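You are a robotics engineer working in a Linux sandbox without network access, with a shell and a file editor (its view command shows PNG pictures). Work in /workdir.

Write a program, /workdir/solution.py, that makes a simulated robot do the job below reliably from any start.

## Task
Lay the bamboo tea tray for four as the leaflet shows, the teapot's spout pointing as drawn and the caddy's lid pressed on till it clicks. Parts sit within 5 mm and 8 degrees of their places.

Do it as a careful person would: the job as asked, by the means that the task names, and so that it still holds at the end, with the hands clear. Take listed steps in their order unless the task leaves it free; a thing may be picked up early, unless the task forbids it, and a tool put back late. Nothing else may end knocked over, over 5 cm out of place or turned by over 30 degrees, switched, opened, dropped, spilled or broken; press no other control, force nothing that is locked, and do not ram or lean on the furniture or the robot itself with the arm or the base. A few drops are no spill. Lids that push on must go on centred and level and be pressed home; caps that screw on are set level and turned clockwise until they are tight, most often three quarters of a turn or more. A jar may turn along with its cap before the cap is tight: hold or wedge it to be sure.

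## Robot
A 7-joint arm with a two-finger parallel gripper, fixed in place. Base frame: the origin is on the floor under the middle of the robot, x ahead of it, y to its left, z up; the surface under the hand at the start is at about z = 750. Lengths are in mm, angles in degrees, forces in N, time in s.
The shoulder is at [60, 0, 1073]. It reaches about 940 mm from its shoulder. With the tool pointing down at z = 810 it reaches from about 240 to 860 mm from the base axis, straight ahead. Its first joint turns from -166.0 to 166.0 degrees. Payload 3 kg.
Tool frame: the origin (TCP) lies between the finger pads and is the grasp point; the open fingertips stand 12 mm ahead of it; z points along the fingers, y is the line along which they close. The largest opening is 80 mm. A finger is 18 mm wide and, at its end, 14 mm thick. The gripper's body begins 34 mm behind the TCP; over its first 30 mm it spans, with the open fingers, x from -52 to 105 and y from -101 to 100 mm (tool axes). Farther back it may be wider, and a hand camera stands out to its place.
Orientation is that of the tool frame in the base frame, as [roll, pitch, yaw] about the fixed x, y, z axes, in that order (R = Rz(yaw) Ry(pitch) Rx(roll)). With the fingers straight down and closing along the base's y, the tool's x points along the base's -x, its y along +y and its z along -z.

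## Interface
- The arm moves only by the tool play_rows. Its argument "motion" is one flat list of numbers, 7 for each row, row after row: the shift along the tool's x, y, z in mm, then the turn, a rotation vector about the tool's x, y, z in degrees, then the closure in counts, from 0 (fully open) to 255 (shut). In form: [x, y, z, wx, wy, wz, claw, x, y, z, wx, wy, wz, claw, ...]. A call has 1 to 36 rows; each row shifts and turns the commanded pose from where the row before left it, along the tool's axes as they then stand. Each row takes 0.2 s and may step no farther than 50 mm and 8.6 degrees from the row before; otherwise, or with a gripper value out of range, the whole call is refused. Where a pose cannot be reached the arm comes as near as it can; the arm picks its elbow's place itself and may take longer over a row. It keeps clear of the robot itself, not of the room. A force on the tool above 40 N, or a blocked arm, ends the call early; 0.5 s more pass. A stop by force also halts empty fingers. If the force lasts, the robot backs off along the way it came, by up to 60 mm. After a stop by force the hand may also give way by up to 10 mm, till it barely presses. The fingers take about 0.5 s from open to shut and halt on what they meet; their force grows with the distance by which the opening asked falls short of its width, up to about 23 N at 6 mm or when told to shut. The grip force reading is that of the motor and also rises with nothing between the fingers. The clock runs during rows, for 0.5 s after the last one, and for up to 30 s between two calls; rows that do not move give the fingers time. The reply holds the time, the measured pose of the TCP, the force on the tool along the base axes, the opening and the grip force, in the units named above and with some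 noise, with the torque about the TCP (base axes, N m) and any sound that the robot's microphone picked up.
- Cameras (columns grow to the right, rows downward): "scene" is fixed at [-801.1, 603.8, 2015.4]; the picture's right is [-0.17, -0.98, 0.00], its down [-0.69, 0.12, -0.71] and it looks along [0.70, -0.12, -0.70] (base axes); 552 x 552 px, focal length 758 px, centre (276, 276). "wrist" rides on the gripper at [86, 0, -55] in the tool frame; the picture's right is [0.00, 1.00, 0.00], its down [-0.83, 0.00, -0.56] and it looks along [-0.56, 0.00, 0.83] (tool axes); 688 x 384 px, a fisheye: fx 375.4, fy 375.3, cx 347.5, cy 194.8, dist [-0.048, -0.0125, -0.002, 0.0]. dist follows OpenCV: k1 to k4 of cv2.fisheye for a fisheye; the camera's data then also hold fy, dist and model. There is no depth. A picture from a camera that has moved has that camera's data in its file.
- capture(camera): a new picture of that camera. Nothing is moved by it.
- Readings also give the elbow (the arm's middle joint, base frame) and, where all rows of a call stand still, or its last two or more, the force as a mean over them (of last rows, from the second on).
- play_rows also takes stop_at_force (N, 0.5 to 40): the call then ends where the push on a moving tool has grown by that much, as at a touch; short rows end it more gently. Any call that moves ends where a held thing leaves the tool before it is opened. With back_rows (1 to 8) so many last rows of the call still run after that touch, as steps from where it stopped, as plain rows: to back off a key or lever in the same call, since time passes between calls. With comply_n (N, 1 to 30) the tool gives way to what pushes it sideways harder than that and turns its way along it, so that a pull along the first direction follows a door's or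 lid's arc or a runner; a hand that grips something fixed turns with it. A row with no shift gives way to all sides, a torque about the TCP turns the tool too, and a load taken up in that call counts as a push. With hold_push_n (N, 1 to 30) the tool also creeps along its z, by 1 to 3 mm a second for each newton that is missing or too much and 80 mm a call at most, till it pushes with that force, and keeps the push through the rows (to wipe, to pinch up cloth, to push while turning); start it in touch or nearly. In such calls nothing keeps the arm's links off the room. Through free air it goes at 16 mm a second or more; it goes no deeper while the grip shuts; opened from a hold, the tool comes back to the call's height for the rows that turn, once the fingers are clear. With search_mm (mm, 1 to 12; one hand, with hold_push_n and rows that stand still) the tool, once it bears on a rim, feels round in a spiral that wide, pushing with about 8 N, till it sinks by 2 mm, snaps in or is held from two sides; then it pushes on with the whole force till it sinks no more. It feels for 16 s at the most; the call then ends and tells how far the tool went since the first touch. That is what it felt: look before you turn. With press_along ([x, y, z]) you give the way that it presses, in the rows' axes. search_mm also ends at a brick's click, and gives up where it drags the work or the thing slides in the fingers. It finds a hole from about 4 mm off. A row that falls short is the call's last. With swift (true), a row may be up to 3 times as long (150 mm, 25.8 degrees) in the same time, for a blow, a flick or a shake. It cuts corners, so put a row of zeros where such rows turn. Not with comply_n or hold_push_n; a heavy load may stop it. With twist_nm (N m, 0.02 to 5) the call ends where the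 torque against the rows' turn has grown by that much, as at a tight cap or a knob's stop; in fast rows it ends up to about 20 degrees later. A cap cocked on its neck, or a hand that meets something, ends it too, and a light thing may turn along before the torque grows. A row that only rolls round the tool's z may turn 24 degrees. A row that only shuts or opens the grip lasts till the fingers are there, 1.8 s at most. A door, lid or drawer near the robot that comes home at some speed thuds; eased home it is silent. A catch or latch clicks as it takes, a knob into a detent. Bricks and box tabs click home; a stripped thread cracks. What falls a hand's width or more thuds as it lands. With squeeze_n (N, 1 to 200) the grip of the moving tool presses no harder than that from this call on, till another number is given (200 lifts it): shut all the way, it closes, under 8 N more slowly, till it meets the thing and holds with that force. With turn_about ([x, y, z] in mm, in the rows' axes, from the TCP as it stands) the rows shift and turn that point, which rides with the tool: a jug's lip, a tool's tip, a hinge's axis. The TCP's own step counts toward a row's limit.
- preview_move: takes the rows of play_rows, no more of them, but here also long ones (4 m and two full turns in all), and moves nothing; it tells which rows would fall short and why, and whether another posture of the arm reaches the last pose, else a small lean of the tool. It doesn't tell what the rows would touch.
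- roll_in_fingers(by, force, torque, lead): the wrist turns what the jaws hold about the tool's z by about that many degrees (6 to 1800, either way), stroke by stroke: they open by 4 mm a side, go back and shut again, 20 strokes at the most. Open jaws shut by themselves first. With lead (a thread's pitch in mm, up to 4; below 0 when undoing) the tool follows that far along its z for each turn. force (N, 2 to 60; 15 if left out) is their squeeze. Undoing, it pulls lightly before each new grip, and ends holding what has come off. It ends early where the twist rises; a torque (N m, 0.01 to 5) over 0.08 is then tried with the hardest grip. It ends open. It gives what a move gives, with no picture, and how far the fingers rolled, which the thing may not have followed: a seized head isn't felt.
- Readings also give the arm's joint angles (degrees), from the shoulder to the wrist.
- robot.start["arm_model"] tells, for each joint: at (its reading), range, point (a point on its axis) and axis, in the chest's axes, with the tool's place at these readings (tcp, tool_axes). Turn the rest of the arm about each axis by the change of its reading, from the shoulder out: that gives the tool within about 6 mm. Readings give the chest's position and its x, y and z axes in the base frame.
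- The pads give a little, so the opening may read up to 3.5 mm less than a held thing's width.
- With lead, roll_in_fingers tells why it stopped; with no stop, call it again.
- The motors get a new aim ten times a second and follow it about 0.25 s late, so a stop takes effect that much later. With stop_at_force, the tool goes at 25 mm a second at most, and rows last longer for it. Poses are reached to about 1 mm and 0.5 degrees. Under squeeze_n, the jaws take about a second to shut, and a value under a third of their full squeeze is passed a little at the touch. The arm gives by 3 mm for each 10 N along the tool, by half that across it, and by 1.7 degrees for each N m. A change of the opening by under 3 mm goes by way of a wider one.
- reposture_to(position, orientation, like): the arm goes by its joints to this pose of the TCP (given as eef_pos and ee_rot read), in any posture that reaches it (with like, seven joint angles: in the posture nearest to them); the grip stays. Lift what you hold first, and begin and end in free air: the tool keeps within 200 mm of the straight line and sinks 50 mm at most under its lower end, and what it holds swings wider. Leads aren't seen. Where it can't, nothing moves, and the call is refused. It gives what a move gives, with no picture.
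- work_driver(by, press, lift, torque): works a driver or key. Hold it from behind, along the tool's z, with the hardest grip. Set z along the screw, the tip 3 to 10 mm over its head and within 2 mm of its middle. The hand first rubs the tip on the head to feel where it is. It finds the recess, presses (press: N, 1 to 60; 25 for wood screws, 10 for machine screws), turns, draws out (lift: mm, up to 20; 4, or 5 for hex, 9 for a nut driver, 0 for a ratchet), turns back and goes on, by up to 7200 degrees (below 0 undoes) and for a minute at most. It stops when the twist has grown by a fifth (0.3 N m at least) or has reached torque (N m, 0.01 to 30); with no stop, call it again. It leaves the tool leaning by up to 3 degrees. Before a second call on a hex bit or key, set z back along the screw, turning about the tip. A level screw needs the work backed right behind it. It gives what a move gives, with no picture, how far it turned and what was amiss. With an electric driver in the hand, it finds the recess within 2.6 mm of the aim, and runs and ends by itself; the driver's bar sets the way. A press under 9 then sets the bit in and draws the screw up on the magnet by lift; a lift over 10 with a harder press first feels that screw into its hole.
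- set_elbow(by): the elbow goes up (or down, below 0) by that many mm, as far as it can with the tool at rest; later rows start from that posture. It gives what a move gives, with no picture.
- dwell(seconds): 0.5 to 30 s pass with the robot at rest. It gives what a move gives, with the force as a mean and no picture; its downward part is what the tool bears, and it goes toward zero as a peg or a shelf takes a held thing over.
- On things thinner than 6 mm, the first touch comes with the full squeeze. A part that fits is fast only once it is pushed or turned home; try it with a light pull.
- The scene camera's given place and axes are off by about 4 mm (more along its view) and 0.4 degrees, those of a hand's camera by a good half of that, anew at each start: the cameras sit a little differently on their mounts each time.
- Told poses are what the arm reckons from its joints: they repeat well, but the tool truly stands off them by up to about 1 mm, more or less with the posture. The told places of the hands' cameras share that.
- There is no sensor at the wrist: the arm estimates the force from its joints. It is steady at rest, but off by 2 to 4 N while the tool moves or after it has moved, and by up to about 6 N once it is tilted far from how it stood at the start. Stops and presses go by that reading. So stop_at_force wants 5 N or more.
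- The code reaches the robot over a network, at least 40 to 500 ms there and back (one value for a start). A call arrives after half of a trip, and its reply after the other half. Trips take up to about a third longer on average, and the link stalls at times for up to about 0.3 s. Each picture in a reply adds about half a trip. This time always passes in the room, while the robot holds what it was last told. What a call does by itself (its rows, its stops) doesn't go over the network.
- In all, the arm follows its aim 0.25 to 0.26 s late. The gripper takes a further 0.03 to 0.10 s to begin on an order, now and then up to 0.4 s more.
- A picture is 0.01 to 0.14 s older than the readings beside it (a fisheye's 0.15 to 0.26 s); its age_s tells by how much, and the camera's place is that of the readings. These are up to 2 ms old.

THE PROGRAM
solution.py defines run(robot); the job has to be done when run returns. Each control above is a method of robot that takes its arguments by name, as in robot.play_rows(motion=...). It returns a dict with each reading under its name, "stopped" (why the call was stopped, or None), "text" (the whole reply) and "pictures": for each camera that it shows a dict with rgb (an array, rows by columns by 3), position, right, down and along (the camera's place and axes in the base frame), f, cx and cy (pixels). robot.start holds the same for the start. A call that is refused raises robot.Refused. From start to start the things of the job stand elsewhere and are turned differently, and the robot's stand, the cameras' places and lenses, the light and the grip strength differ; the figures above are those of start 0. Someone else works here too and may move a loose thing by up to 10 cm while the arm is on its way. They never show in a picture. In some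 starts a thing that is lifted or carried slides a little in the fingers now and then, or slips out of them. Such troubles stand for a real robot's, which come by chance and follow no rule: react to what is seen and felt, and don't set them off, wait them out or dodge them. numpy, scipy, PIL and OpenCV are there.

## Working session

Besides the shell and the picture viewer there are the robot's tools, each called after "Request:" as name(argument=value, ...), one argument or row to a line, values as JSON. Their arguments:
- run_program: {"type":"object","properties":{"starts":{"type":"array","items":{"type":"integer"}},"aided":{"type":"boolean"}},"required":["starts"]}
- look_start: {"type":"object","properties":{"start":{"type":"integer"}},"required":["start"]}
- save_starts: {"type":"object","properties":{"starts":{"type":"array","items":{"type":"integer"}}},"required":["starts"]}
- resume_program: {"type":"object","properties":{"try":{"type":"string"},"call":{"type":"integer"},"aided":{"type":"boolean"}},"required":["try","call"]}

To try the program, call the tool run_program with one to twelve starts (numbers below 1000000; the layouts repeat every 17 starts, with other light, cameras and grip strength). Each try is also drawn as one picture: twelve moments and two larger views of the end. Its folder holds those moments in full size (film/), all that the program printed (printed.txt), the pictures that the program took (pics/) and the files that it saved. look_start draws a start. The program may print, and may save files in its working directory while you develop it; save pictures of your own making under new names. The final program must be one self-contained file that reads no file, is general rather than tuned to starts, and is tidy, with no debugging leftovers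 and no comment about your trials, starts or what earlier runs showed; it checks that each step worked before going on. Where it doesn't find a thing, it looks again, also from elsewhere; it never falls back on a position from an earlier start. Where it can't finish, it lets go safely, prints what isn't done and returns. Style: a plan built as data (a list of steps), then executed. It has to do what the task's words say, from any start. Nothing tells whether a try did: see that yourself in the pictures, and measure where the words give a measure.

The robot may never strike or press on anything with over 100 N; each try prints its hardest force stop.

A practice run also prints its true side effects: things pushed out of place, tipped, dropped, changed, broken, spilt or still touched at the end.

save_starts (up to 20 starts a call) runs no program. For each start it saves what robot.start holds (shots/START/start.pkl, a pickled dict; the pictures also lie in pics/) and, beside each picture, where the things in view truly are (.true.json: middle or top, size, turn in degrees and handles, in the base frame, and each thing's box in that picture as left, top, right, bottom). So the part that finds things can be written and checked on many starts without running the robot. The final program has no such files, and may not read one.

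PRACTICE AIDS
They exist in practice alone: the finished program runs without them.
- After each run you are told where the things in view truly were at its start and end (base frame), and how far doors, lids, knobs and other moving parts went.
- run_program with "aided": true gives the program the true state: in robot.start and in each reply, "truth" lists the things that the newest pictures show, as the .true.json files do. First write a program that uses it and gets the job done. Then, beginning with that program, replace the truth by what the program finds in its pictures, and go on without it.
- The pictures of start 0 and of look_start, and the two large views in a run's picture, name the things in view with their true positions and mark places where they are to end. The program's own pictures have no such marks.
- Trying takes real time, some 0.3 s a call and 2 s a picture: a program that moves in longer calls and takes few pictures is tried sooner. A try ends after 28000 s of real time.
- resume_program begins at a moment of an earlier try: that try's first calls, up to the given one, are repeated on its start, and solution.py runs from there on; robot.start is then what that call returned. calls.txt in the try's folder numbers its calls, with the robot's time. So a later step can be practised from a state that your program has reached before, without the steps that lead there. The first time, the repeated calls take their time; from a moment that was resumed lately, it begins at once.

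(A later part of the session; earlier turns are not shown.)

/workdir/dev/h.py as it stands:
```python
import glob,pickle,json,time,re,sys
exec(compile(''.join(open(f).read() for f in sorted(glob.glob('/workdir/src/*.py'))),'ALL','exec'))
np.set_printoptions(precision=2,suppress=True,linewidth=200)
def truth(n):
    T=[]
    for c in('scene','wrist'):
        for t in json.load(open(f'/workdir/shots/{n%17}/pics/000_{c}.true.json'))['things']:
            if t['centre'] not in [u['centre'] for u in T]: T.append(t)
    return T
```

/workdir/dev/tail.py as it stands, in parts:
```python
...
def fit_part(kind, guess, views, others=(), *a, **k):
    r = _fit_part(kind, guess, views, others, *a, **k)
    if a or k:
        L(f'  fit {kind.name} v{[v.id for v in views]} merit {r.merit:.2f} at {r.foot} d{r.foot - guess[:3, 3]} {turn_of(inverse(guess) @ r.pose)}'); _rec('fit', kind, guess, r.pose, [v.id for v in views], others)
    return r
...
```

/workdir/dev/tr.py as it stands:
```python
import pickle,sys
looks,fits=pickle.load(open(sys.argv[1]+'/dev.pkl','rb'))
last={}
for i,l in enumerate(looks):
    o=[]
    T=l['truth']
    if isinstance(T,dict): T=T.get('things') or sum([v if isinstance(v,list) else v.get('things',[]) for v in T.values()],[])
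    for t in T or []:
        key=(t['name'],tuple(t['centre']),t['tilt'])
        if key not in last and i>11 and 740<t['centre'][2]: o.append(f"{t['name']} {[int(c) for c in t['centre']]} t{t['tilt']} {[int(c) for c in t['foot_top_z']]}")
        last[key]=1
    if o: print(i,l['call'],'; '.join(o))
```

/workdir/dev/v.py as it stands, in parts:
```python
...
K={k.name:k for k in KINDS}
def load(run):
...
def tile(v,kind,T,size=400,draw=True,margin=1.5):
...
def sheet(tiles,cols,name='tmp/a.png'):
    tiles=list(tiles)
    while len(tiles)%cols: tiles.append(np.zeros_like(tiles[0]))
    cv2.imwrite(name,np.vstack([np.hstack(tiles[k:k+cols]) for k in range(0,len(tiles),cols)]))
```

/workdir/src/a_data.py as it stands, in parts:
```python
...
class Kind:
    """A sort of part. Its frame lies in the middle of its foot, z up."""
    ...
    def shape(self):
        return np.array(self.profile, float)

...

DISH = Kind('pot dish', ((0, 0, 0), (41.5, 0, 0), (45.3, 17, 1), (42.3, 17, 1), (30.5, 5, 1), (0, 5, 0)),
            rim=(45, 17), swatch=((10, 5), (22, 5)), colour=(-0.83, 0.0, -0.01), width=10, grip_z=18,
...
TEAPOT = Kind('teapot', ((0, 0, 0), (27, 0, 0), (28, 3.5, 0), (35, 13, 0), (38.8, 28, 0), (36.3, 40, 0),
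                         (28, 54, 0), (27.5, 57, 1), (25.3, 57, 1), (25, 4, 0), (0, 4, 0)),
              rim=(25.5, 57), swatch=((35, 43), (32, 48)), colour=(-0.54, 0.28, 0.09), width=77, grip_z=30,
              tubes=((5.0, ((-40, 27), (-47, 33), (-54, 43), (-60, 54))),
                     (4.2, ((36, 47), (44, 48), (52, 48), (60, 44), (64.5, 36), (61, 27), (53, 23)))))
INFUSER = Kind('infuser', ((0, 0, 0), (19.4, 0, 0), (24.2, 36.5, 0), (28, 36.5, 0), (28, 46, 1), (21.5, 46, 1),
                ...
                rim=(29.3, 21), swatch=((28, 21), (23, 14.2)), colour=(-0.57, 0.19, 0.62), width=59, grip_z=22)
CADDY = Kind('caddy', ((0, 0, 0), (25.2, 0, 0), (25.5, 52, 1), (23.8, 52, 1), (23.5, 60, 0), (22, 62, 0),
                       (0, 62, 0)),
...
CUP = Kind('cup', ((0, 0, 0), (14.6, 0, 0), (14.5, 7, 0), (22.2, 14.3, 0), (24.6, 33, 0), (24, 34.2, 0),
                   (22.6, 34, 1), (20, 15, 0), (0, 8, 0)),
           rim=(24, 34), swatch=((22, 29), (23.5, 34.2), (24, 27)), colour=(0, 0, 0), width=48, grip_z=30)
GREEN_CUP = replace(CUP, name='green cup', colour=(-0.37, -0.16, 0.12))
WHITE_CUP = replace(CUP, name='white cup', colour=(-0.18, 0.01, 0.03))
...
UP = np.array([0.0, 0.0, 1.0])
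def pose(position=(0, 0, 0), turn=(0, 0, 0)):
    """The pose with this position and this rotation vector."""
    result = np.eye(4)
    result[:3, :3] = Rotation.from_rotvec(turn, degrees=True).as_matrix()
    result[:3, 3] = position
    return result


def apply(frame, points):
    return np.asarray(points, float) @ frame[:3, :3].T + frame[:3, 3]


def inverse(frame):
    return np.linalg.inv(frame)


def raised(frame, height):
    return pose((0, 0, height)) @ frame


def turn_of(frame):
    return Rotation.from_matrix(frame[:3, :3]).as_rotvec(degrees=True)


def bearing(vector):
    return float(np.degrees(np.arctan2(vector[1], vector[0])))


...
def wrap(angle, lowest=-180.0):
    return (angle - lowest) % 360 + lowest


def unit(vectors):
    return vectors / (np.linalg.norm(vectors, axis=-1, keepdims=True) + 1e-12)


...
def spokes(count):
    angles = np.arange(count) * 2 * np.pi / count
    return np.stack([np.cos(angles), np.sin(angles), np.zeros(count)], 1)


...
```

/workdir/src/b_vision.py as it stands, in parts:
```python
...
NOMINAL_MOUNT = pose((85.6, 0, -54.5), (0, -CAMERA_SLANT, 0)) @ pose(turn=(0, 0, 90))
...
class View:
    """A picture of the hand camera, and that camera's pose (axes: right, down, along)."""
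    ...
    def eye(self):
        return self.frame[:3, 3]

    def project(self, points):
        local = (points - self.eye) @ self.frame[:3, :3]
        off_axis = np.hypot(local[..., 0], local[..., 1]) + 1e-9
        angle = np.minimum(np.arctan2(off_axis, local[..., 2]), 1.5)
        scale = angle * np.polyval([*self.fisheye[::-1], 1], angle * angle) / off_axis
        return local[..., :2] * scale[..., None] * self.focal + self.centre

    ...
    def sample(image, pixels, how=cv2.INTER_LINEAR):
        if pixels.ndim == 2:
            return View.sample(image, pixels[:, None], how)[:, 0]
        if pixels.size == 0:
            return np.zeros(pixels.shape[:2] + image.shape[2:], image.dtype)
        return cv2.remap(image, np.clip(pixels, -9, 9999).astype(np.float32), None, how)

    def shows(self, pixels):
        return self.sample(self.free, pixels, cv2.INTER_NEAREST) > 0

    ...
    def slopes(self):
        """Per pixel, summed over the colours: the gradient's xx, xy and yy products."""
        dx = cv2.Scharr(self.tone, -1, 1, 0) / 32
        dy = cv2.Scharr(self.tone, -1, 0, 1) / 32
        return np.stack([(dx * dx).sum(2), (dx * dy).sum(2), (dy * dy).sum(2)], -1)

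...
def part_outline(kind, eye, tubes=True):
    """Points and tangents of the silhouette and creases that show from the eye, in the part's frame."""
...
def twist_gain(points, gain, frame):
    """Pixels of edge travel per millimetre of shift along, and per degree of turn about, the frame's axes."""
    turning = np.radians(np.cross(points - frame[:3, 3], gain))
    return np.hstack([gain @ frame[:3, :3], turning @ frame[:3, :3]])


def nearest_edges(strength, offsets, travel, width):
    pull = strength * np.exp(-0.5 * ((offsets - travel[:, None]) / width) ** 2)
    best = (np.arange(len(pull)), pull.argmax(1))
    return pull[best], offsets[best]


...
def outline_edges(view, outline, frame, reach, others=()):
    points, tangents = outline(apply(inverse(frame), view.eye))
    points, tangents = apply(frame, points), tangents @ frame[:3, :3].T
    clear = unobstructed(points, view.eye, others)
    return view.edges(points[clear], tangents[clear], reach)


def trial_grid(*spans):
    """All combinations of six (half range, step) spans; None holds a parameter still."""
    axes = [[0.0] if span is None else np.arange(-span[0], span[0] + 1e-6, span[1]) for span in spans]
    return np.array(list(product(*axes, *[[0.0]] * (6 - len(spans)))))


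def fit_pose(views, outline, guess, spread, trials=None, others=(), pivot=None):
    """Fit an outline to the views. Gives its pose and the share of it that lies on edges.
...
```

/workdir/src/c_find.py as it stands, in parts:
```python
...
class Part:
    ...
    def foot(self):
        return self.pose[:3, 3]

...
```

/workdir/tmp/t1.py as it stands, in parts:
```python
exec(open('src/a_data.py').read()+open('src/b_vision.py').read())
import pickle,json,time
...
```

```bash
cd /workdir && cat > dev/sh.sh <<'E'
#!/bin/bash
# run from to
sed -n "/$2/,/$3/p" runs/$1/log.txt | sed -E 's/ J\[[^]]*\]//; s/play //; s/^ +//; s/ t[0-9.]+ p/ /; s/, / /g; s/stopped in row/stop/; s/mean force.*\]//' | cut -c1-${4:-170}
E
chmod +x dev/sh.sh; for s in 1 10 6; do dev/sh.sh 008_start$s 'held v15' 'STEP teapot' | head -7; done; dev/sh.sh 008_start1 'held v39' 'STEP strainer';  dev/sh.sh 008_start13 'held v39' 'STEP strainer' | head -14; python3 dev/tr.py runs/008_start10 | head -4
```

```text
held v15 merit 0.58 foot d[ 0.4  0.8 -0.6] turn [-1.1 -0.3  0.4] o8.6
#36 n5 [400.4 560.8 825.4] F[-1.1 1.0 -1.9] o8.6 g27.8 
#37 n28 [400.8 561.3 800.7] F[0.5 -0.9 4.0] o8.9 g27.9 
#38 n3 [401.5 560.3 803.3] F[-0.9 0.2 1.6] o8.7 g28.5 
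#39 n6 [401.6 560.8 801.2] F[0.9 -0.2 3.7] o8.7 g28.0 
#40 n5 [400.1 560.8 803.9] F[1.9 -0.2 0.6] o8.6 g27.9 
#41 n7 [399.8 561.8 800.8] F[-0.5 -1.3 4.0] o8.7 g27.9 
held v15 merit 0.60 foot d[ 0.  -0.1  0.3] turn [-0.  0.  0.] o8.4
#36 n5 [231.5 538.4 819.4] F[-1.7 1.2 0.0] o8.4 g27.6 
#37 n24 [230.4 538.9 801.8] F[-1.8 -0.6 4.5] o7.3 g27.1 
#38 n5 [231.2 538.3 804.9] F[-0.8 0.7 -0.7] o7.3 g26.9 
#39 n8 [230.6 538.8 801.8] F[-0.7 -1.8 5.1] o7.3 g27.1 
#40 n5 [230.1 538.5 804.0] F[0.2 -0.7 0.0] o7.3 g27.1 
#41 n8 [229.8 539.0 802.0] F[-0.3 -2.6 6.8] o7.3 g27.0 
held v15 merit 0.62 foot d[ 0.4 -0.3 -0.1] turn [ 0.4  0.  -0.2] o7.8
#36 n5 [407.7 467.5 828.2] F[-0.5 1.1 1.0] o7.8 g40.2 
#37 n30 [408.8 467.5 801.5] F[0.0 -1.4 6.0] o7.8 g39.8 
#38 n5 [408.6 468.4 804.5] F[0.6 0.2 3.5] o7.4 g40.0 
#39 n7 [409.1 467.8 801.8] F[-1.8 -0.3 5.4] o7.4 g39.6 
#40 n5 [407.6 467.9 805.0] F[1.0 1.0 4.2] o7.1 g39.6 
#41 n7 [408.5 468.6 802.3] F[-1.2 -0.2 5.7] o7.4 g39.6 
held v39 merit 0.64 foot d[-1.8  0.   1.4] turn [ 0.2 -2.3  0. ] o54.0
TRAY moved [-0.6 -0.8  1.3][-0.  0.  0.]
#148 n5 [595.3 392.6 863.3] F[3.6 -1.8 0.5] o54.0 g28.4 
#149 n17 [595.7 392.6 848.8] F[0.6 0.9 -1.2] o54.0 g28.4 
short -1.3 calls 2
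#150 n1 [595.7 392.6 848.9] F[0.3 1.3 -1.1] o54.0 g27.8 
#151 n2 [595.7 392.6 848.9] F[0.1 1.1 -1.1] o62.9 g0.0 
#152 n6 [595.7 392.6 869.6] F[0.6 0.1 -0.3] o62.9 g0.2 
#153 n6 [594.2 391.7 877.2] F[1.2 -0.2 1.1] o62.9 g0.1 
#154 n2 [594.1 391.8 877.2] F[2.3 0.0 0.8] o16.5 g0.0 
#155 n5 [594.6 391.5 865.3] F[1.3 0.1 0.8] o16.5 g0.0 
#156 n12 [594.7 391.7 858.0] F[0.6 -1.7 3.7] o16.5 g0.0 
#157 n5 [594.8 391.9 857.8] F[0.9 -1.6 6.4] o16.5 g0.0 
#158 n5 [595.1 392.0 856.9] F[1.6 0.8 8.8] o16.5 g0.2  heard: snap
#159 n5 [595.2 392.1 856.8] F[0.3 -0.5 12.5] o16.5 g0.2 
#160 n5 [595.4 392.3 856.8] F[-0.7 -1.5 16.0] o16.5 g0.3 
#161 n5 [595.9 392.5 856.8] F[-0.6 -2.6 19.6] o16.5 g0.1 
#162 n5 [596.4 392.9 856.8] F[-2.8 -3.0 22.8] o16.5 g0.4 
#163 n5 [596.5 392.9 856.6] F[-0.7 -1.2 27.1] o16.5 g0.1 
#164 n8 [594.2 391.3 876.9] F[0.2 0.0 0.3] o16.5 g0.1 
#165 n5 [593.8 391.7 964.7] F[1.2 -0.2 -0.5] o80.0 g0.0 
fit caddy lid v[40] merit 0.51 at [593.6 392.  828.5] d[-0.9  0.5 -0. ] [-0. -0. -0.]
STEP strainer call 166 cpu 15
held v39 merit 0.86 foot d[-0.5  0.   1.5] turn [ 0. -0.  0.] o53.8
#187 n5 [674.4 13.4 865.0] F[1.7 1.2 1.2] o53.8 g38.0 
#188 n17 [673.5 13.6 850.4] F[1.7 0.8 1.4] o53.8 g37.1 
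short -1.7 calls 2
#189 n1 [673.5 13.6 850.4] F[1.6 0.8 1.3] o53.8 g38.1 
#190 n2 [673.5 13.5 850.4] F[1.2 1.1 1.5] o63.0 g0.1 
#191 n6 [673.3 13.7 870.5] F[0.7 0.1 -0.7] o63.0 g0.1 
#192 n8 [667.9 13.8 876.3] F[-0.1 -0.4 -0.3] o63.0 g0.0 
#193 n2 [668.0 13.7 876.1] F[0.3 0.1 0.0] o16.3 g0.0 
#194 n5 [668.4 13.8 864.4] F[-0.4 -0.5 -0.2] o16.3 g0.1 
#195 n12 [668.4 14.1 859.1] F[1.2 0.1 1.8] o16.3 g0.1 heard: snap stop 11: TOUCH
#196 n5 [668.5 14.1 859.0] F[0.5 0.6 4.7] o16.3 g0.2 
#197 n5 [668.8 14.1 859.0] F[-1.3 0.6 8.1] o16.3 g0.0 
#198 n5 [669.2 13.6 858.9] F[-1.3 1.6 11.4] o16.3 g0.2 
14 33 pot dish [14, 528, 799] t11 [778, 820]
15 35 pot dish [271, 528, 816] t11 [795, 837]
16 58 pot dish [269, 529, 789] t3 [777, 801]
```

```bash
cd /workdir && cat > tmp/t6.py <<'E'
exec(open('dev/v.py').read())
T=[]
for r in ('008_start1','008_start6','008_start13'):
    view,fits,looks=load('runs/'+r)
    F=[f for f in fits if f[1]=='teapot']
    T+=[tile(view(f[4][-1]),K[f[1]],f[3],360,1,1.4) for f in F[1:]]
    f=[f for f in fits if f[1]=='caddy'][-1]
    T.append(tile(view(f[4][-1]),K[f[1]],f[3],360,1,1.2))
sheet(T,4)
E
python3 tmp/t6.py
```

```text
(no output)
```

View /workdir/tmp/a.png

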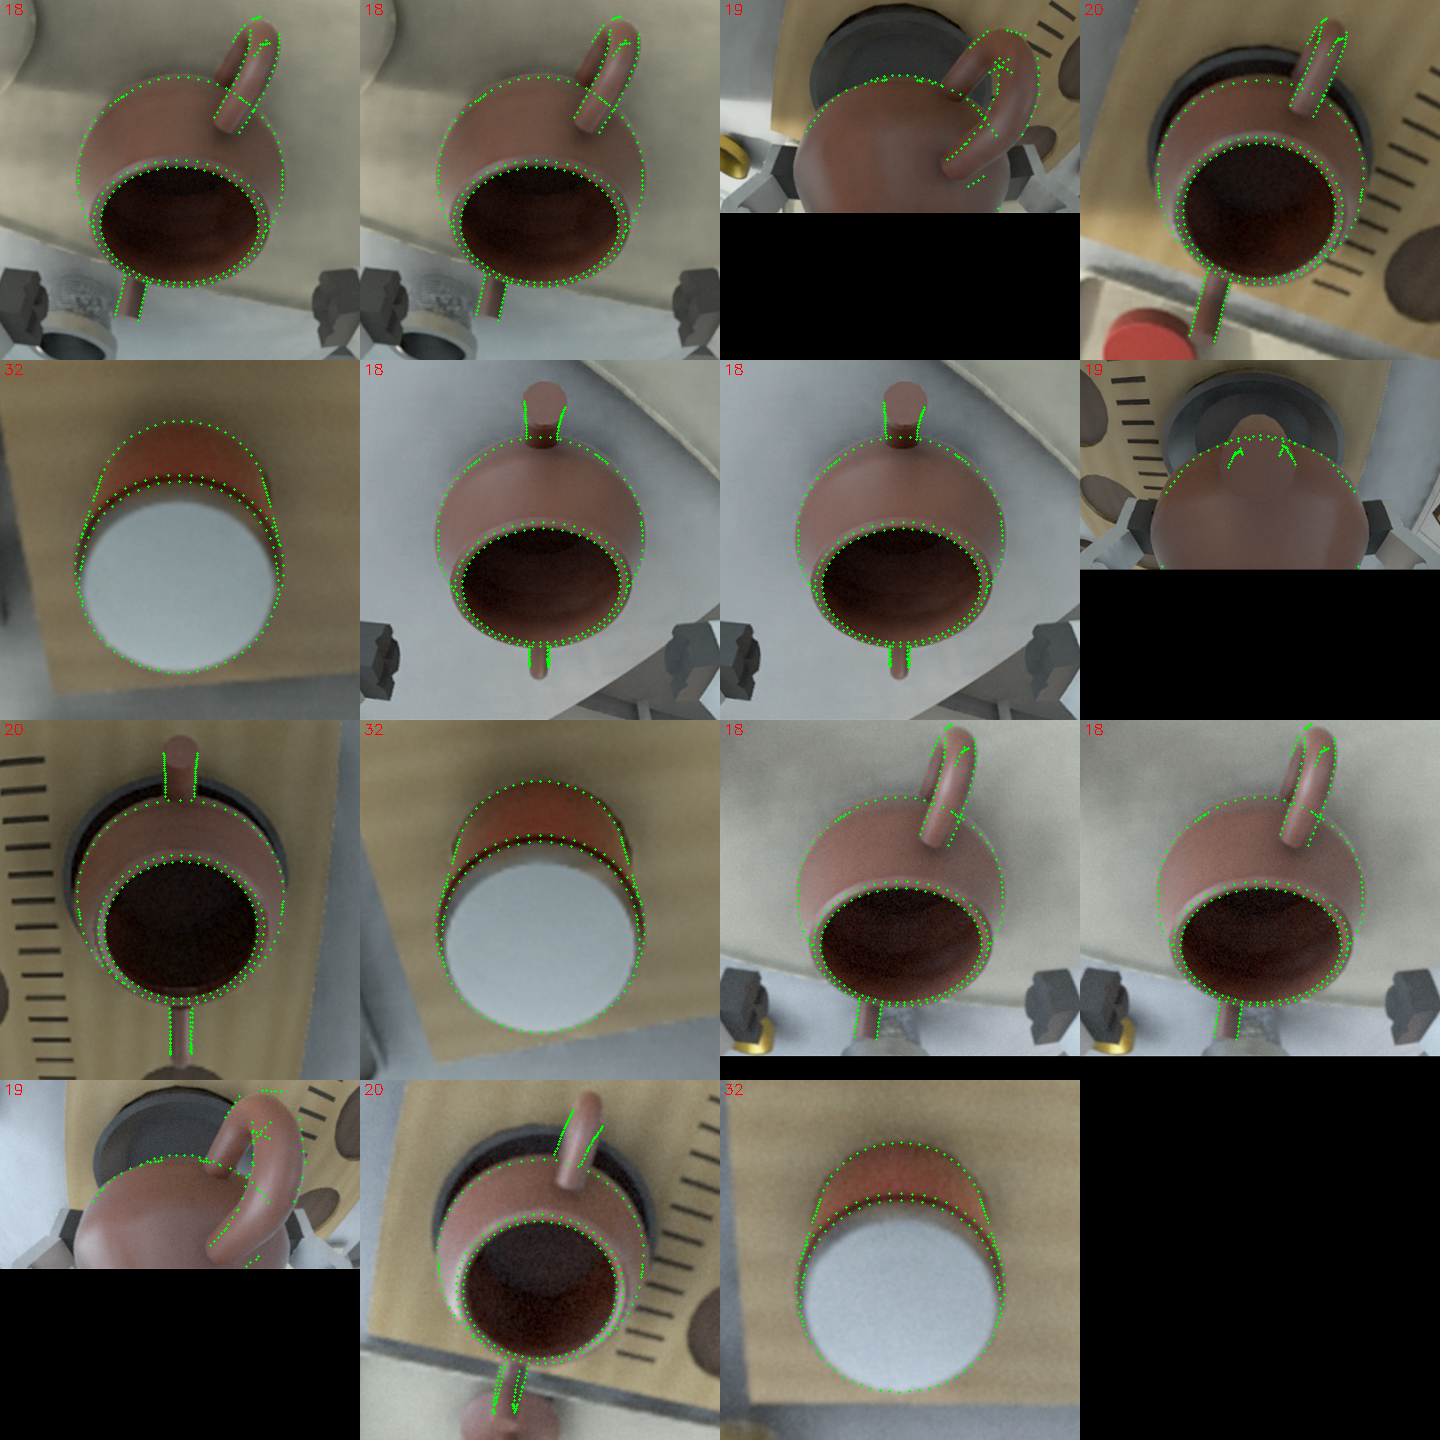

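```bash
cd /workdir && cat > dev/obs.py <<'E'
exec(open('/workdir/dev/v.py').read())
def sightings(run,name):
    """(tag, pose, [(view, others)]) for the loose and laid phases of every part of this kind."""
    view,fits,looks=load(run)
    H=[k for k,f in enumerate(fits) if f[0]=='held' and fits[k-1][0]!='held']
    life=[]
    for k in H:
        j=k
        while j<len(fits) and fits[j][0]=='held': j+=1
        life.append((fits[k][1],'loose',fits[k-1][3],1,fits[k][4][0]-1))
        if j<len(fits): life.append((fits[k][1],'laid',fits[j][3],fits[j][4][-1],len(looks)-1))
    out=[]
    for e in life:
        if e[0]!=name and not(name=='cup' and e[0].endswith('cup')): continue
        V=[]
        for i in range(e[3],e[4]+1):
            l=looks[i];eye=(l['tool']@NOMINAL_MOUNT)[:3,3]
            if np.linalg.norm(eye-e[2][:3,3])>330: continue
            v=view(i)
            if v.shows(v.project(apply(e[2],UP*K[e[0]].height/2+25*spokes(4)))).all():
                oth=[Part(K[o[0]],o[2]) for o in life if o is not e and o[3]<=i<=o[4]]+[Part(K[f[1]],f[3]) for f in fits if f[0]=='held' and f[4][0]==i]
                V.append((v,oth))
        out.append((e[1],e[2],V))
    return out
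E
cat > tmp/t6.py <<'E'
exec(open('dev/obs.py').read())
C=[]
for r in ('008_start1','008_start6','008_start13','006_start0'):
    for tag,T,V in sightings('runs/'+r,'teapot'):
        for v,o in V:
            e=apply(inverse(T),v.eye)-UP*30;C.append((abs(unit(e)[1])**2/np.linalg.norm(e),r,tile(v,TEAPOT,T,400,0,1.7)))
C.sort(key=lambda c:-c[0])
sheet([c[2] for c in C[:6]],3)
E
python3 tmp/t6.py
```

```text
(no output)
```

View /workdir/tmp/a.png

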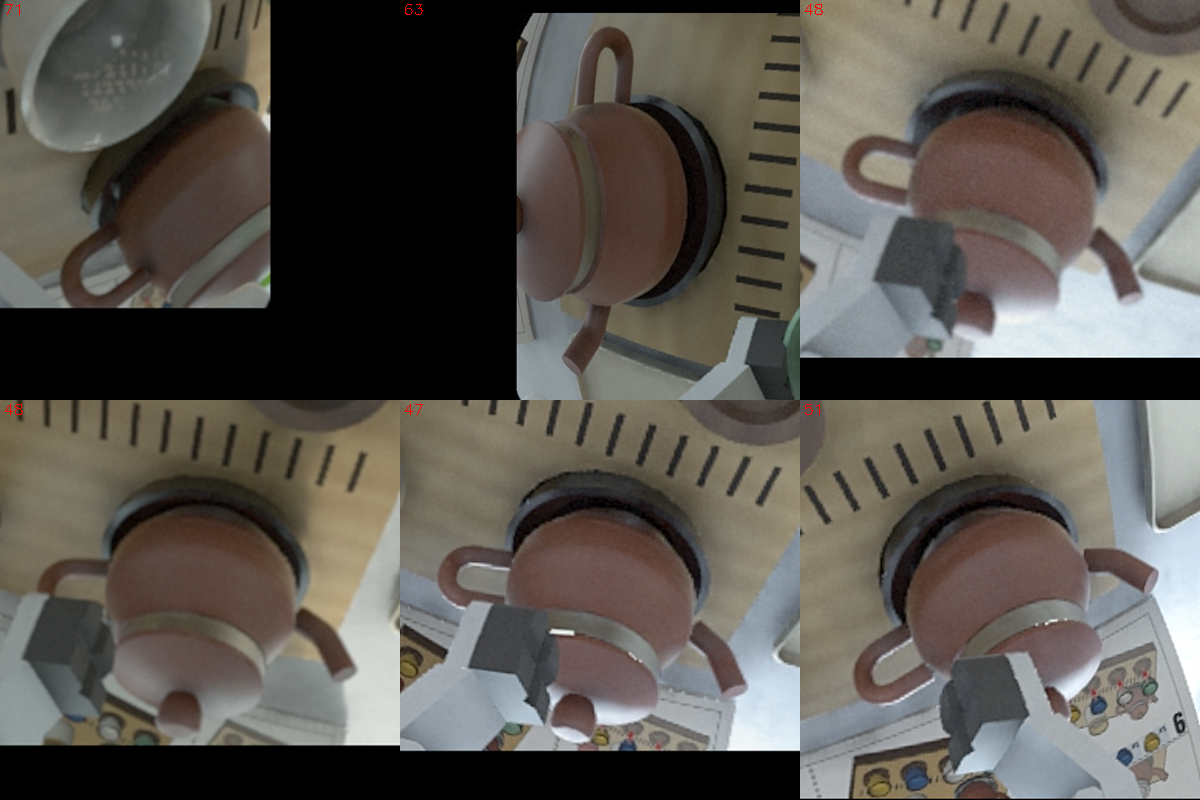

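```bash
cd /workdir && cat > tmp/t6.py <<'E'
exec(open('dev/obs.py').read())
x,z=np.meshgrid(np.arange(-80,80,1/6),np.arange(70,-5,-1/6));G=np.stack([x,0*x,z],-1);A=0;W=0
for r in ('008_start1','008_start6','006_start0'):
    for tag,T,V in sightings('runs/'+r,'teapot'):
        if tag=='loose': continue
        if abs(wrap(bearing(T[:3,0])+45))>90: T=T@pose(turn=(0,0,180))
        for v,o in V:
            e=apply(inverse(T),v.eye)-UP*30
            if abs(unit(e)[1])>.55:
                px=v.project(apply(T,G));w=v.shows(px)[...,None]*abs(unit(e)[1])**6;A=A+w*v.sample(v.rgb,px);W=W+w
im=np.ascontiguousarray((255*((A/W)/200).clip(0,1)**.8).astype(np.uint8)[...,::-1])
for k in range(-80,80,10):
    for j in range(0,70,10): cv2.circle(im,((k+80)*6,(70-j)*6),1,(0,255,0),-1)
    cv2.putText(im,str(k),((k+80)*6-10,445),0,.4,(0,255,255))
cv2.imwrite('tmp/a.png',im)
E
python3 tmp/t6.py
```

```text
(no output)
```

View /workdir/tmp/a.png

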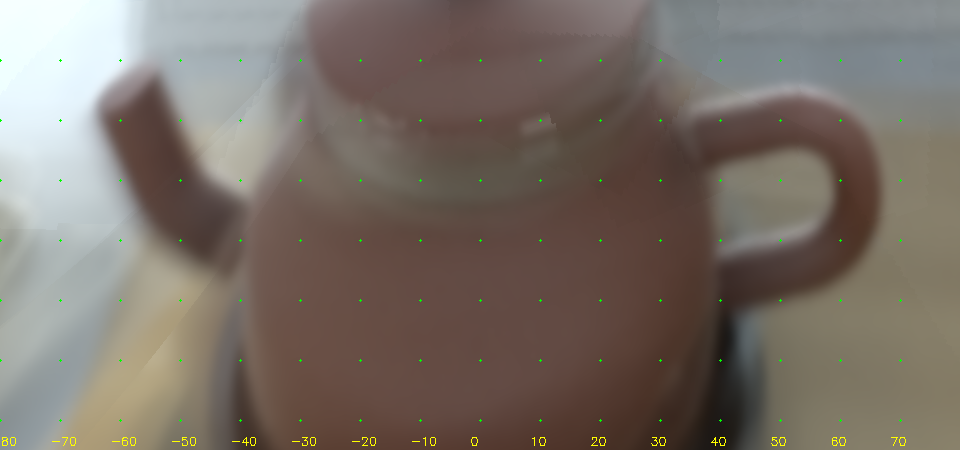

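```bash
cd /workdir && python3 - <<'E'
s=open('src/a_data.py').read()
s=s.replace("""((5.0, ((-40, 27), (-47, 33), (-54, 43), (-60, 54))),
                     (4.2, ((36, 47), (44, 48), (52, 48), (60, 44), (64.5, 36), (61, 27), (53, 23)))))""","""((4.9, ((-41, 30), (-49, 36), (-58.5, 54.5))),
                     (3.9, ((35, 47), (52, 50.5), (59, 48), (63, 41), (62, 32), (55, 26), (40, 23)))))""")
s=s.replace("(23.8, 52, 1), (23.5, 60, 0), (22, 62, 0)","(23.8, 52, 0), (23.5, 60, 0), (22, 62, 1)")
open('src/a_data.py','w').write(s)
s=open('src/b_vision.py').read()
s=s.replace("""        dx = cv2.Scharr(self.tone, -1, 1, 0) / 32
        dy = cv2.Scharr(self.tone, -1, 0, 1) / 32
""","""        level = 32 * (cv2.GaussianBlur(self.rgb, (0, 0), 8) + 16)
        dx, dy = cv2.Scharr(self.rgb, -1, 1, 0) / level, cv2.Scharr(self.rgb, -1, 0, 1) / level
""")
open('src/b_vision.py','w').write(s)
E
cat > dev/refine.py <<'E'
exec(open('/workdir/dev/obs.py').read())
RUNS=sys.argv[2:]
def seg(P,poly):
    a,b=poly[:-1],poly[1:];t=np.clip(((P[:,None]-a)*(b-a)).sum(2)/((b-a)**2).sum(1),0,1)
    d=np.linalg.norm(P[:,None]-a-t[...,None]*(b-a),axis=2);k=d.argmin(1);i=np.arange(len(P));return k,t[i,k],d[i,k]
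for name in sys.argv[1].split(','):
    kind=K.get(name,CUP);S=[]
    for r in RUNS:
        view,fits,looks=load(r)
        H=[k for k,f in enumerate(fits) if f[0]=='held' and fits[k-1][0]!='held' and (f[1]==name or name=='cup' and f[1].endswith('cup'))]
        for tag,T,V in sightings(r,name):
            if tag=='loose':
                T=raised(T,(754 if T[2,3]>752 else 750)-T[2,3]);V=sorted(V,key=lambda a:np.linalg.norm(a[0].eye-T[:3,3]))[:5]
                V=[(v,o,np.eye(4)) for v,o in V];f=fits[H.pop(0)]
                if not kind.grip_r: V.append((view(f[4][0]),[],f[2]@inverse(T)))
                S.append([T,V,0.05])
            else:
                if kind.tubes and abs(wrap(bearing(T[:3,0])+60))>90: T=T@pose(turn=(0,0,180))
                S.append([T,[(v,o,np.eye(4)) for v,o in (V if kind.tubes else V[:1] if name in('pot dish','infuser','caddy','pitcher','coaster') else V[:5])],2])
    for s in S: s.append(np.zeros((len(s[1]),3)))
    pr0=kind.shape.copy();tb0=[np.array(l,float) for _,l in kind.tubes];n0=pr0[:,:2].size;off=np.cumsum([n0]+[t.size+1 for t in tb0]);x=np.zeros(off[-1])
    sp=np.ones(off[-1])*.7;sp[:n0][(pr0[:,:2]==0).ravel()]=1e-3;sp[n0:]=1.5
    for it,w in enumerate((3,3,2.5,2,1.5,1.5,1.2,1.2)):
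        pr=pr0.copy();pr[:,:2]+=x[:n0].reshape(-1,2)
        tubes=tuple((kind.tubes[j][0]+x[off[j+1]-1],t+x[off[j]:off[j+1]-1].reshape(-1,2)) for j,t in enumerate(tb0))
        kk=replace(kind,profile=tuple(map(tuple,pr)),tubes=tubes)
        N=off[-1]+sum(4+3*len(s[1]) for s in S);A=np.zeros((N,N));b=np.zeros(N);prior=list(sp if it else sp*1e-3);cur=list(x);c=off[-1];sup=[]
        for T,V,zs,D in S:
            c0=c;c+=4;prior+=[3,3,zs,3];cur+=[0]*4
            for (v,o,M),d in zip(V,D):
                F=pose(d)@M@T;sc=max(1,.3*375/np.linalg.norm(v.eye-F[:3,3]))
                P,g,st,of=outline_edges(v,lambda e:part_outline(kk,e),F,4*w*sc,o);wt,tg=nearest_edges(st,of,np.zeros(len(P)),w*sc);sup.append(wt.mean() if len(wt) else 0)
                Lp=apply(inverse(F),P);gl=g@F[:3,:3];rr=np.hypot(Lp[:,0],Lp[:,1]);J=np.zeros((len(P),N));i=np.arange(len(P))
                k,t,dd=seg(np.c_[rr,Lp[:,2]],pr[:,:2]);body=dd<.02;gr=(gl[:,:2]*Lp[:,:2]).sum(1)/rr
                for kk_,ww in((k,1-t),(k+1,t)): J[i,2*kk_]+=body*ww*gr;J[i,2*kk_+1]+=body*ww*gl[:,2]
                for j,(rad,line) in enumerate(tubes):
                    l3=np.insert(line,1,0,axis=1);k,t,dd=seg(Lp,l3);m=~body&(dd<rad+.5);mid=l3[k]+t[:,None]*(l3[k+1]-l3[k])
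                    for kk_,ww in((k,1-t),(k+1,t)): J[i,off[j]+2*kk_]+=m*ww*gl[:,0];J[i,off[j]+2*kk_+1]+=m*ww*gl[:,2]
                    J[:,off[j+1]-1]=m*(unit(Lp-mid)*gl).sum(1)
                J[:,c0:c0+3]=gl;J[:,c0+3]=twist_gain(P,g,F)[:,5];J[:,c:c+3]=g;c+=3;prior+=[.25]*3;cur+=list(d)
                Wj=J.T*wt/sc**2;A+=Wj@J;b+=Wj@tg
        prior=1/np.array(prior)**2;dx=np.linalg.solve(A+np.diag(prior),b-prior*np.array(cur));x+=dx[:off[-1]];c=off[-1]
        for s in S:
            s[0]=s[0]@pose(dx[c:c+3],(0,0,dx[c+3]));c+=4;s[3]+=dx[c:c+s[3].size].reshape(-1,3);c+=s[3].size
    pr=pr0.copy();pr[:,:2]+=x[:n0].reshape(-1,2)
    print(name,round(np.mean(sup),2),str([(*r[:2].round(1).tolist(),int(r[2])) for r in pr]),[(round(float(r),1),l.round(1).tolist()) for r,l in tubes],'laid z',np.array([s[0][2,3] for s in S if s[2]>1])[:6].round(1),flush=True)
E
time python3 dev/refine.py "pot dish,teapot,infuser,teapot lid,caddy,pitcher,caddy lid,strainer,coaster,cup" runs/008_start1 runs/008_start6 runs/008_start13
```

```text
pot dish 0.71 [(0.0, -0.0, 0), (41.7, 0.0, 0), (45.5, 16.8, 1), (41.9, 16.8, 1), (30.5, 4.8, 1), (0.0, 5.0, 0)] [] laid z [777.9 778.2 778. ]
teapot 0.58 [(0.0, -0.0, 0), (26.4, 0.0, 0), (29.0, 3.3, 0), (37.6, 17.6, 0), (39.3, 23.4, 0), (37.9, 37.6, 0), (28.8, 54.3, 0), (27.3, 58.3, 1), (25.2, 56.9, 1), (25.0, 4.0, 0), (0.0, 4.0, 0)] [(5.1, [[-41.1, 29.2], [-51.6, 36.7], [-59.5, 54.1]]), (4.0, [[35.0, 45.9], [52.1, 49.7], [58.6, 48.1], [63.0, 41.8], [62.7, 33.1], [57.2, 26.6], [40.9, 21.7]])] laid z [782.7 783.2 782.9]
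infuser 0.7 [(-0.0, 0.0, 0), (19.6, 0.0, 0), (24.5, 36.5, 0), (27.8, 36.0, 0), (27.9, 46.2, 1), (21.3, 45.1, 1), (17.6, 3.0, 0), (0.0, 3.0, 0)] [] laid z [805.6 806.  804.5]
teapot lid 0.55 [(0.0, 0.0, 0), (16.0, 0.0, 0), (19.0, 7.5, 0), (27.7, 7.4, 0), (28.2, 9.9, 0), (18.4, 15.1, 0), (5.7, 17.6, 1), (7.4, 22.3, 0), (7.6, 29.5, 0), (5.5, 31.4, 0), (-0.0, 31.0, 0)] [] laid z [842.3 842.4 842.3]
caddy 0.74 [(0.0, 0.0, 0), (25.1, 0.0, 0), (25.4, 52.0, 1), (23.8, 52.0, 0), (22.3, 59.8, 0), (22.1, 62.0, 1), (0.0, 62.0, 0)] [] laid z [778.1 778.6 778.7]
pitcher 0.61 [(0.0, -0.0, 0), (25.6, 0.0, 0), (27.6, 6.7, 0), (29.1, 28.1, 0), (28.3, 58.7, 0), (26.4, 61.3, 0), (25.6, 62.3, 1), (24.0, 4.0, 0), (0.0, 4.0, 0)] [] laid z [777.3 778.3 779.2]
caddy lid 0.68 [(-0.0, 0.0, 0), (26.9, -0.0, 0), (26.9, 15.1, 1), (0.0, 15.3, 0)] [] laid z [829.7 830.1 830.5]
strainer 0.78 [(0.0, -0.0, 0), (20.2, -0.0, 0), (25.0, 9.5, 0), (28.7, 9.0, 0), (29.4, 21.0, 1), (26.2, 21.2, 1), (17.4, 3.7, 1), (-0.0, 3.0, 0)] [] laid z [831.4 831.7 831. ]
coaster 0.71 [(0.0, 0.0, 0), (27.6, 0.0, 0), (28.0, 12.4, 1), (19.4, 12.4, 1), (16.5, 8.5, 1), (-0.0, 9.0, 0)] [] laid z [778.4 778.  778.2 777.9 778.5 778. ]
cup 0.65 [(0.0, -0.0, 0), (14.7, 0.0, 0), (14.0, 7.5, 0), (22.5, 14.4, 0), (25.0, 33.3, 0), (23.8, 34.5, 0), (23.1, 34.9, 1), (20.0, 15.0, 0), (0.0, 8.0, 0)] [] laid z [786.9 787.9 788.  784.  786.7 788.9]
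real	0m34.541s
user	0m50.253s
sys	0m1.093s
```

```bash
cd /workdir && python3 - <<'E'
s=open('src/a_data.py').read()
a=s.index("DISH = Kind");b=s.index("GREEN_CUP = ")
s=s[:a]+'''DISH = Kind('pot dish', ((0, 0, 0), (41.7, 0, 0), (45.5, 16.8, 1), (41.9, 16.8, 1), (30.5, 4.8, 1), (0, 4.8, 0)),
            rim=(45, 17), swatch=((10, 5), (22, 5)), colour=(-0.83, 0.0, -0.01), width=10, grip_z=17.5,
            grip_r=39, grip_roll=12)
TEAPOT = Kind('teapot', ((0, 0, 0), (26.4, 0, 0), (29, 3.3, 0), (37.6, 17.6, 0), (39.2, 24, 0), (37.9, 37.6, 0),
                         (28.8, 54.3, 0), (27.3, 57.4, 1), (25.2, 57, 1), (25, 4, 0), (0, 4, 0)),
              rim=(25.5, 57), swatch=((35, 43), (32.3, 48)), colour=(-0.54, 0.28, 0.09), width=77, grip_z=30,
              tubes=((5.1, ((-41.1, 29.2), (-51.6, 36.7), (-59.5, 54.1))),
                     (4.0, ((35, 45.9), (52.1, 49.7), (58.6, 48.1), (63, 41.8), (62.7, 33.1), (57.2, 26.6),
                            (40.9, 21.7)))))
INFUSER = Kind('infuser', ((0, 0, 0), (19.6, 0, 0), (24.5, 36.2, 0), (27.8, 36.2, 0), (27.9, 46, 1), (21.3, 45.6, 1),
                           (17.6, 3, 0), (0, 3, 0)),
               rim=(21.5, 46), swatch=((25, 46), (20, 30)), colour=(-0.46, 0.0, -0.01), width=56, grip_z=48)
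POT_LID = Kind('teapot lid', ((0, 0, 0), (16, 0, 0), (19, 7.5, 0), (27.7, 7.5, 0), (28.2, 9.9, 0), (18.4, 15.1, 0),
                              (5.7, 17.6, 1), (7.4, 22.3, 0), (7.6, 29.5, 0), (5.5, 31.2, 0), (0, 31.2, 0)),
               rim=(28.2, 8.5), swatch=((23, 12.6), (15, 16)), colour=(-0.57, 0.31, 0.06), width=16, grip_z=31)
PITCHER = Kind('pitcher', ((0, 0, 0), (25.6, 0, 0), (27.6, 6.7, 0), (28.8, 28, 0), (28.3, 60, 0), (27, 62, 0),
                           (25.7, 62, 1), (24, 4, 0), (0, 4, 0)),
               rim=(27, 62), swatch=((27, 62), (25.5, 54), (28.6, 45)), colour=(-0.06, 0.03, 0.05), width=57, grip_z=48)
STRAINER = Kind('strainer', ((0, 0, 0), (20.2, 0, 0), (25, 9.2, 0), (28.7, 9.2, 0), (29.4, 21, 1), (26.2, 21, 1),
                             (17.4, 3.7, 1), (0, 3.7, 0)),
                rim=(29.3, 21), swatch=((28, 21), (23, 14.7)), colour=(-0.57, 0.19, 0.62), width=59, grip_z=22)
CADDY = Kind('caddy', ((0, 0, 0), (25.1, 0, 0), (25.4, 52, 1), (23.8, 52, 0), (22.1, 62, 1), (0, 62, 0)),
             rim=(22.1, 62), swatch=((25.4, 44), (25.3, 28)), colour=(-0.89, 0.57, 0.02), width=51, grip_z=46)
CADDY_LID = Kind('caddy lid', ((0, 0, 0), (26.9, 0, 0), (26.9, 15.1, 1), (0, 15.1, 0)),
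                 rim=(27, 15), swatch=((10, 15.1), (21, 15.1)), colour=(-0.55, 0.62, 0.01), width=55, grip_z=15)
COASTER = Kind('coaster', ((0, 0, 0), (27.6, 0, 0), (28, 12.5, 1), (19.4, 12.5, 1), (16.5, 8.6, 1), (0, 8.6, 0)),
               rim=(28, 12.5), swatch=((24, 12.5), (9, 8.6)), colour=(-0.82, 0.2, 0.15), width=56, grip_z=18)
CUP = Kind('cup', ((0, 0, 0), (14.7, 0, 0), (14.2, 7.5, 0), (22.5, 14.4, 0), (24.9, 33.3, 0), (23.9, 34.4, 0),
                   (22.9, 34.4, 1), (20, 15, 0), (0, 8, 0)),
           rim=(24, 34), swatch=((22, 29), (23.5, 34.4), (24.1, 27)), colour=(0, 0, 0), width=48, grip_z=30)
'''+s[b:]
open('src/a_data.py','w').write(s)
E
cat > tmp/t8.py <<'E'
exec(open('dev/v.py').read())
if sys.argv[1]=='log':
    def sl(self):
        dx = cv2.Scharr(self.tone, -1, 1, 0) / 32;dy = cv2.Scharr(self.tone, -1, 0, 1) / 32
        return np.stack([(dx * dx).sum(2), (dx * dy).sum(2), (dy * dy).sum(2)], -1)
    View.slopes=cached_property(sl);View.slopes.__set_name__(View,'slopes')
R={};tiles=[]
for r in sys.argv[2:]:
    view,fits,looks=load(r)
    for k,f in enumerate(fits):
        if f[0]=='held' and fits[k-1][0]!='held' and f[1]!='pot dish' and k+1<len(fits):
            kind=K[f[1]];n=fits[k-1];G=raised(n[3],(754 if n[3][2,3]>752 else 750)-n[3][2,3]);O=[Part(K[a],b) for a,b in n[5]];V=[view(i) for i in n[4]];vh=view(f[4][0]);A=V[1].tool[:3,:3]
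            a,b,c=[fit_part(kind,G,v,O,2,.05) for v in(V[:1],V[1:],V)]
            z=fit_part(kind,G,V[:1],O,2,5).foot[2]-G[2,3]
            g=f[2]@inverse(n[3])@c.pose
            h,m=fit_pose([vh],lambda e:part_outline(kind,e),g,(1.5,.5,1.5,.5,2,2 if kind.tubes else .01),trial_grid((3,.5),(1,.5),(3,.5),None,(4,2)),pivot=vh.tool@pose(UP*6))
            l=fits[k+1];lp=fit_part(kind,l[3],[view(l[4][0])],[Part(K[a],b) for a,b in l[5]],3,.05)
            R.setdefault(f[1],[]).append([((a.foot-b.foot)@A)[0],z,*((h-g)[:3,3]@vh.tool[:3,:3])[[0,2]],(turn_of(h@inverse(g))@vh.tool[:3,:3])[1],a.merit,b.merit,m,lp.merit])
            if r==sys.argv[2] and f[1] in('infuser','pitcher','white cup','blue cup','teapot lid'): tiles+=[[tile(V[1],kind,b.pose,300,1,1.1),tile(vh,kind,h,300,1,1.1),tile(view(l[4][0]),kind,lp.pose,300,1,1.1)]]
for k,v in R.items():
    v=np.array(v);print(f'{k:11}',v[:,:5].mean(0).round(1),v[:,:5].std(0).round(1),v[:,5:].min(0))
sheet([t[j] for j in range(3) for t in tiles],5)
E
for m in log lin; do python3 tmp/t8.py $m runs/008_start{6,1,13} runs/006_start0; done
```

```text
teapot      [ 0.1 -0.5  0.1 -0.1 -0.8] [0.4 0.3 0.9 0.3 1.3] [0.52 0.49 0.37 0.42]
infuser     [-0.  -0.5 -0.5  0.6  0.3] [0.3 0.5 0.3 0.2 0.1] [0.57 0.47 0.65 0.56]
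teapot lid  [ 0.1  0.6 -0.1  0.3 -0.9] [0.  0.6 0.8 0.8 1.1] [0.38 0.51 0.55 0.3 ]
caddy       [ 0.1 -0.6  0.2 -0.3 -0. ] [0.3 0.8 0.4 0.2 0.2] [0.54 0.62 0.78 0.18]
pitcher     [-0.2  1.2  0.4 -0.8 -0.1] [0.1 0.8 0.3 0.2 0.3] [0.53 0.44 0.57 0.44]
caddy lid   [-0.4 -0.7 -0.3  0.5 -1.4] [0.2 0.6 0.4 0.2 0.8] [0.7  0.52 0.63 0.49]
strainer    [ 0.  -1.1  0.3 -0.4  0. ] [0.2 0.9 0.2 0.3 0.3] [0.58 0.55 0.71 0.63]
coaster     [ 0.3 -0.4  0.2 -0.5  0. ] [0.5 0.5 0.2 0.5 0.3] [0.62 0.6  0.66 0.59]
green cup   [ 0.1 -0.1 -0.3 -0.1 -0.1] [0.6 1.2 0.9 0.4 0.9] [0.56 0.52 0.54 0.5 ]
white cup   [ 0.3  1.3  0.6 -0.4  0.2] [1.  0.5 0.6 0.9 0.4] [0.58 0.51 0.67 0.47]
blue cup    [-0.4 -0.4  0.1 -0.2  0. ] [0.3 0.6 0.5 0.8 0.3] [0.5  0.48 0.59 0.48]
yellow cup  [-0.2  0.2  0.3 -0.6 -0.2] [0.2 1.4 0.3 0.2 0. ] [0.45 0.51 0.65 0.47]
teapot      [ 0.1  0.   0.  -0.1 -0.7] [0.4 0.3 0.8 0.3 1.3] [0.56 0.49 0.39 0.5 ]
infuser     [-0.1  0.1 -0.5  0.3  0. ] [0.3 0.4 0.3 0.2 0.2] [0.58 0.48 0.63 0.59]
teapot lid  [ 0.1  1.1 -0.   0.4 -0.5] [0.1 0.5 0.7 0.9 1. ] [0.37 0.49 0.57 0.3 ]
caddy       [ 0.1  0.2  0.2 -0.6 -0.4] [0.3 0.8 0.4 0.2 0.2] [0.56 0.66 0.79 0.23]
pitcher     [-0.1  0.3  0.1 -0.7 -0.2] [0.1 1.1 0.3 0.2 0.3] [0.54 0.49 0.58 0.46]
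caddy lid   [-0.4  0.6 -0.1  0.4 -1.4] [0.2 0.8 0.5 0.2 0.8] [0.72 0.49 0.63 0.48]
strainer    [-0.  -0.1  0.6 -0.5  0.2] [0.2 0.6 0.3 0.3 0.3] [0.67 0.61 0.76 0.61]
coaster     [ 0.3  0.1  0.3 -0.6  0.1] [0.5 0.4 0.2 0.5 0.2] [0.62 0.6  0.68 0.59]
green cup   [ 0.1 -0.1 -0.5 -0.1 -0.3] [0.6 0.9 1.  0.4 0.9] [0.59 0.5  0.56 0.57]
white cup   [ 0.3  0.6  0.3 -0.2  0. ] [1.  0.3 0.6 0.9 0.4] [0.63 0.53 0.69 0.57]
blue cup    [-0.4  0.7  0.  -0.1 -0. ] [0.3 0.5 0.5 0.9 0.3] [0.51 0.47 0.6  0.5 ]
yellow cup  [-0.3  0.3  0.3 -0.6 -0.3] [0.2 1.4 0.2 0.2 0.1] [0.46 0.53 0.67 0.56]
```

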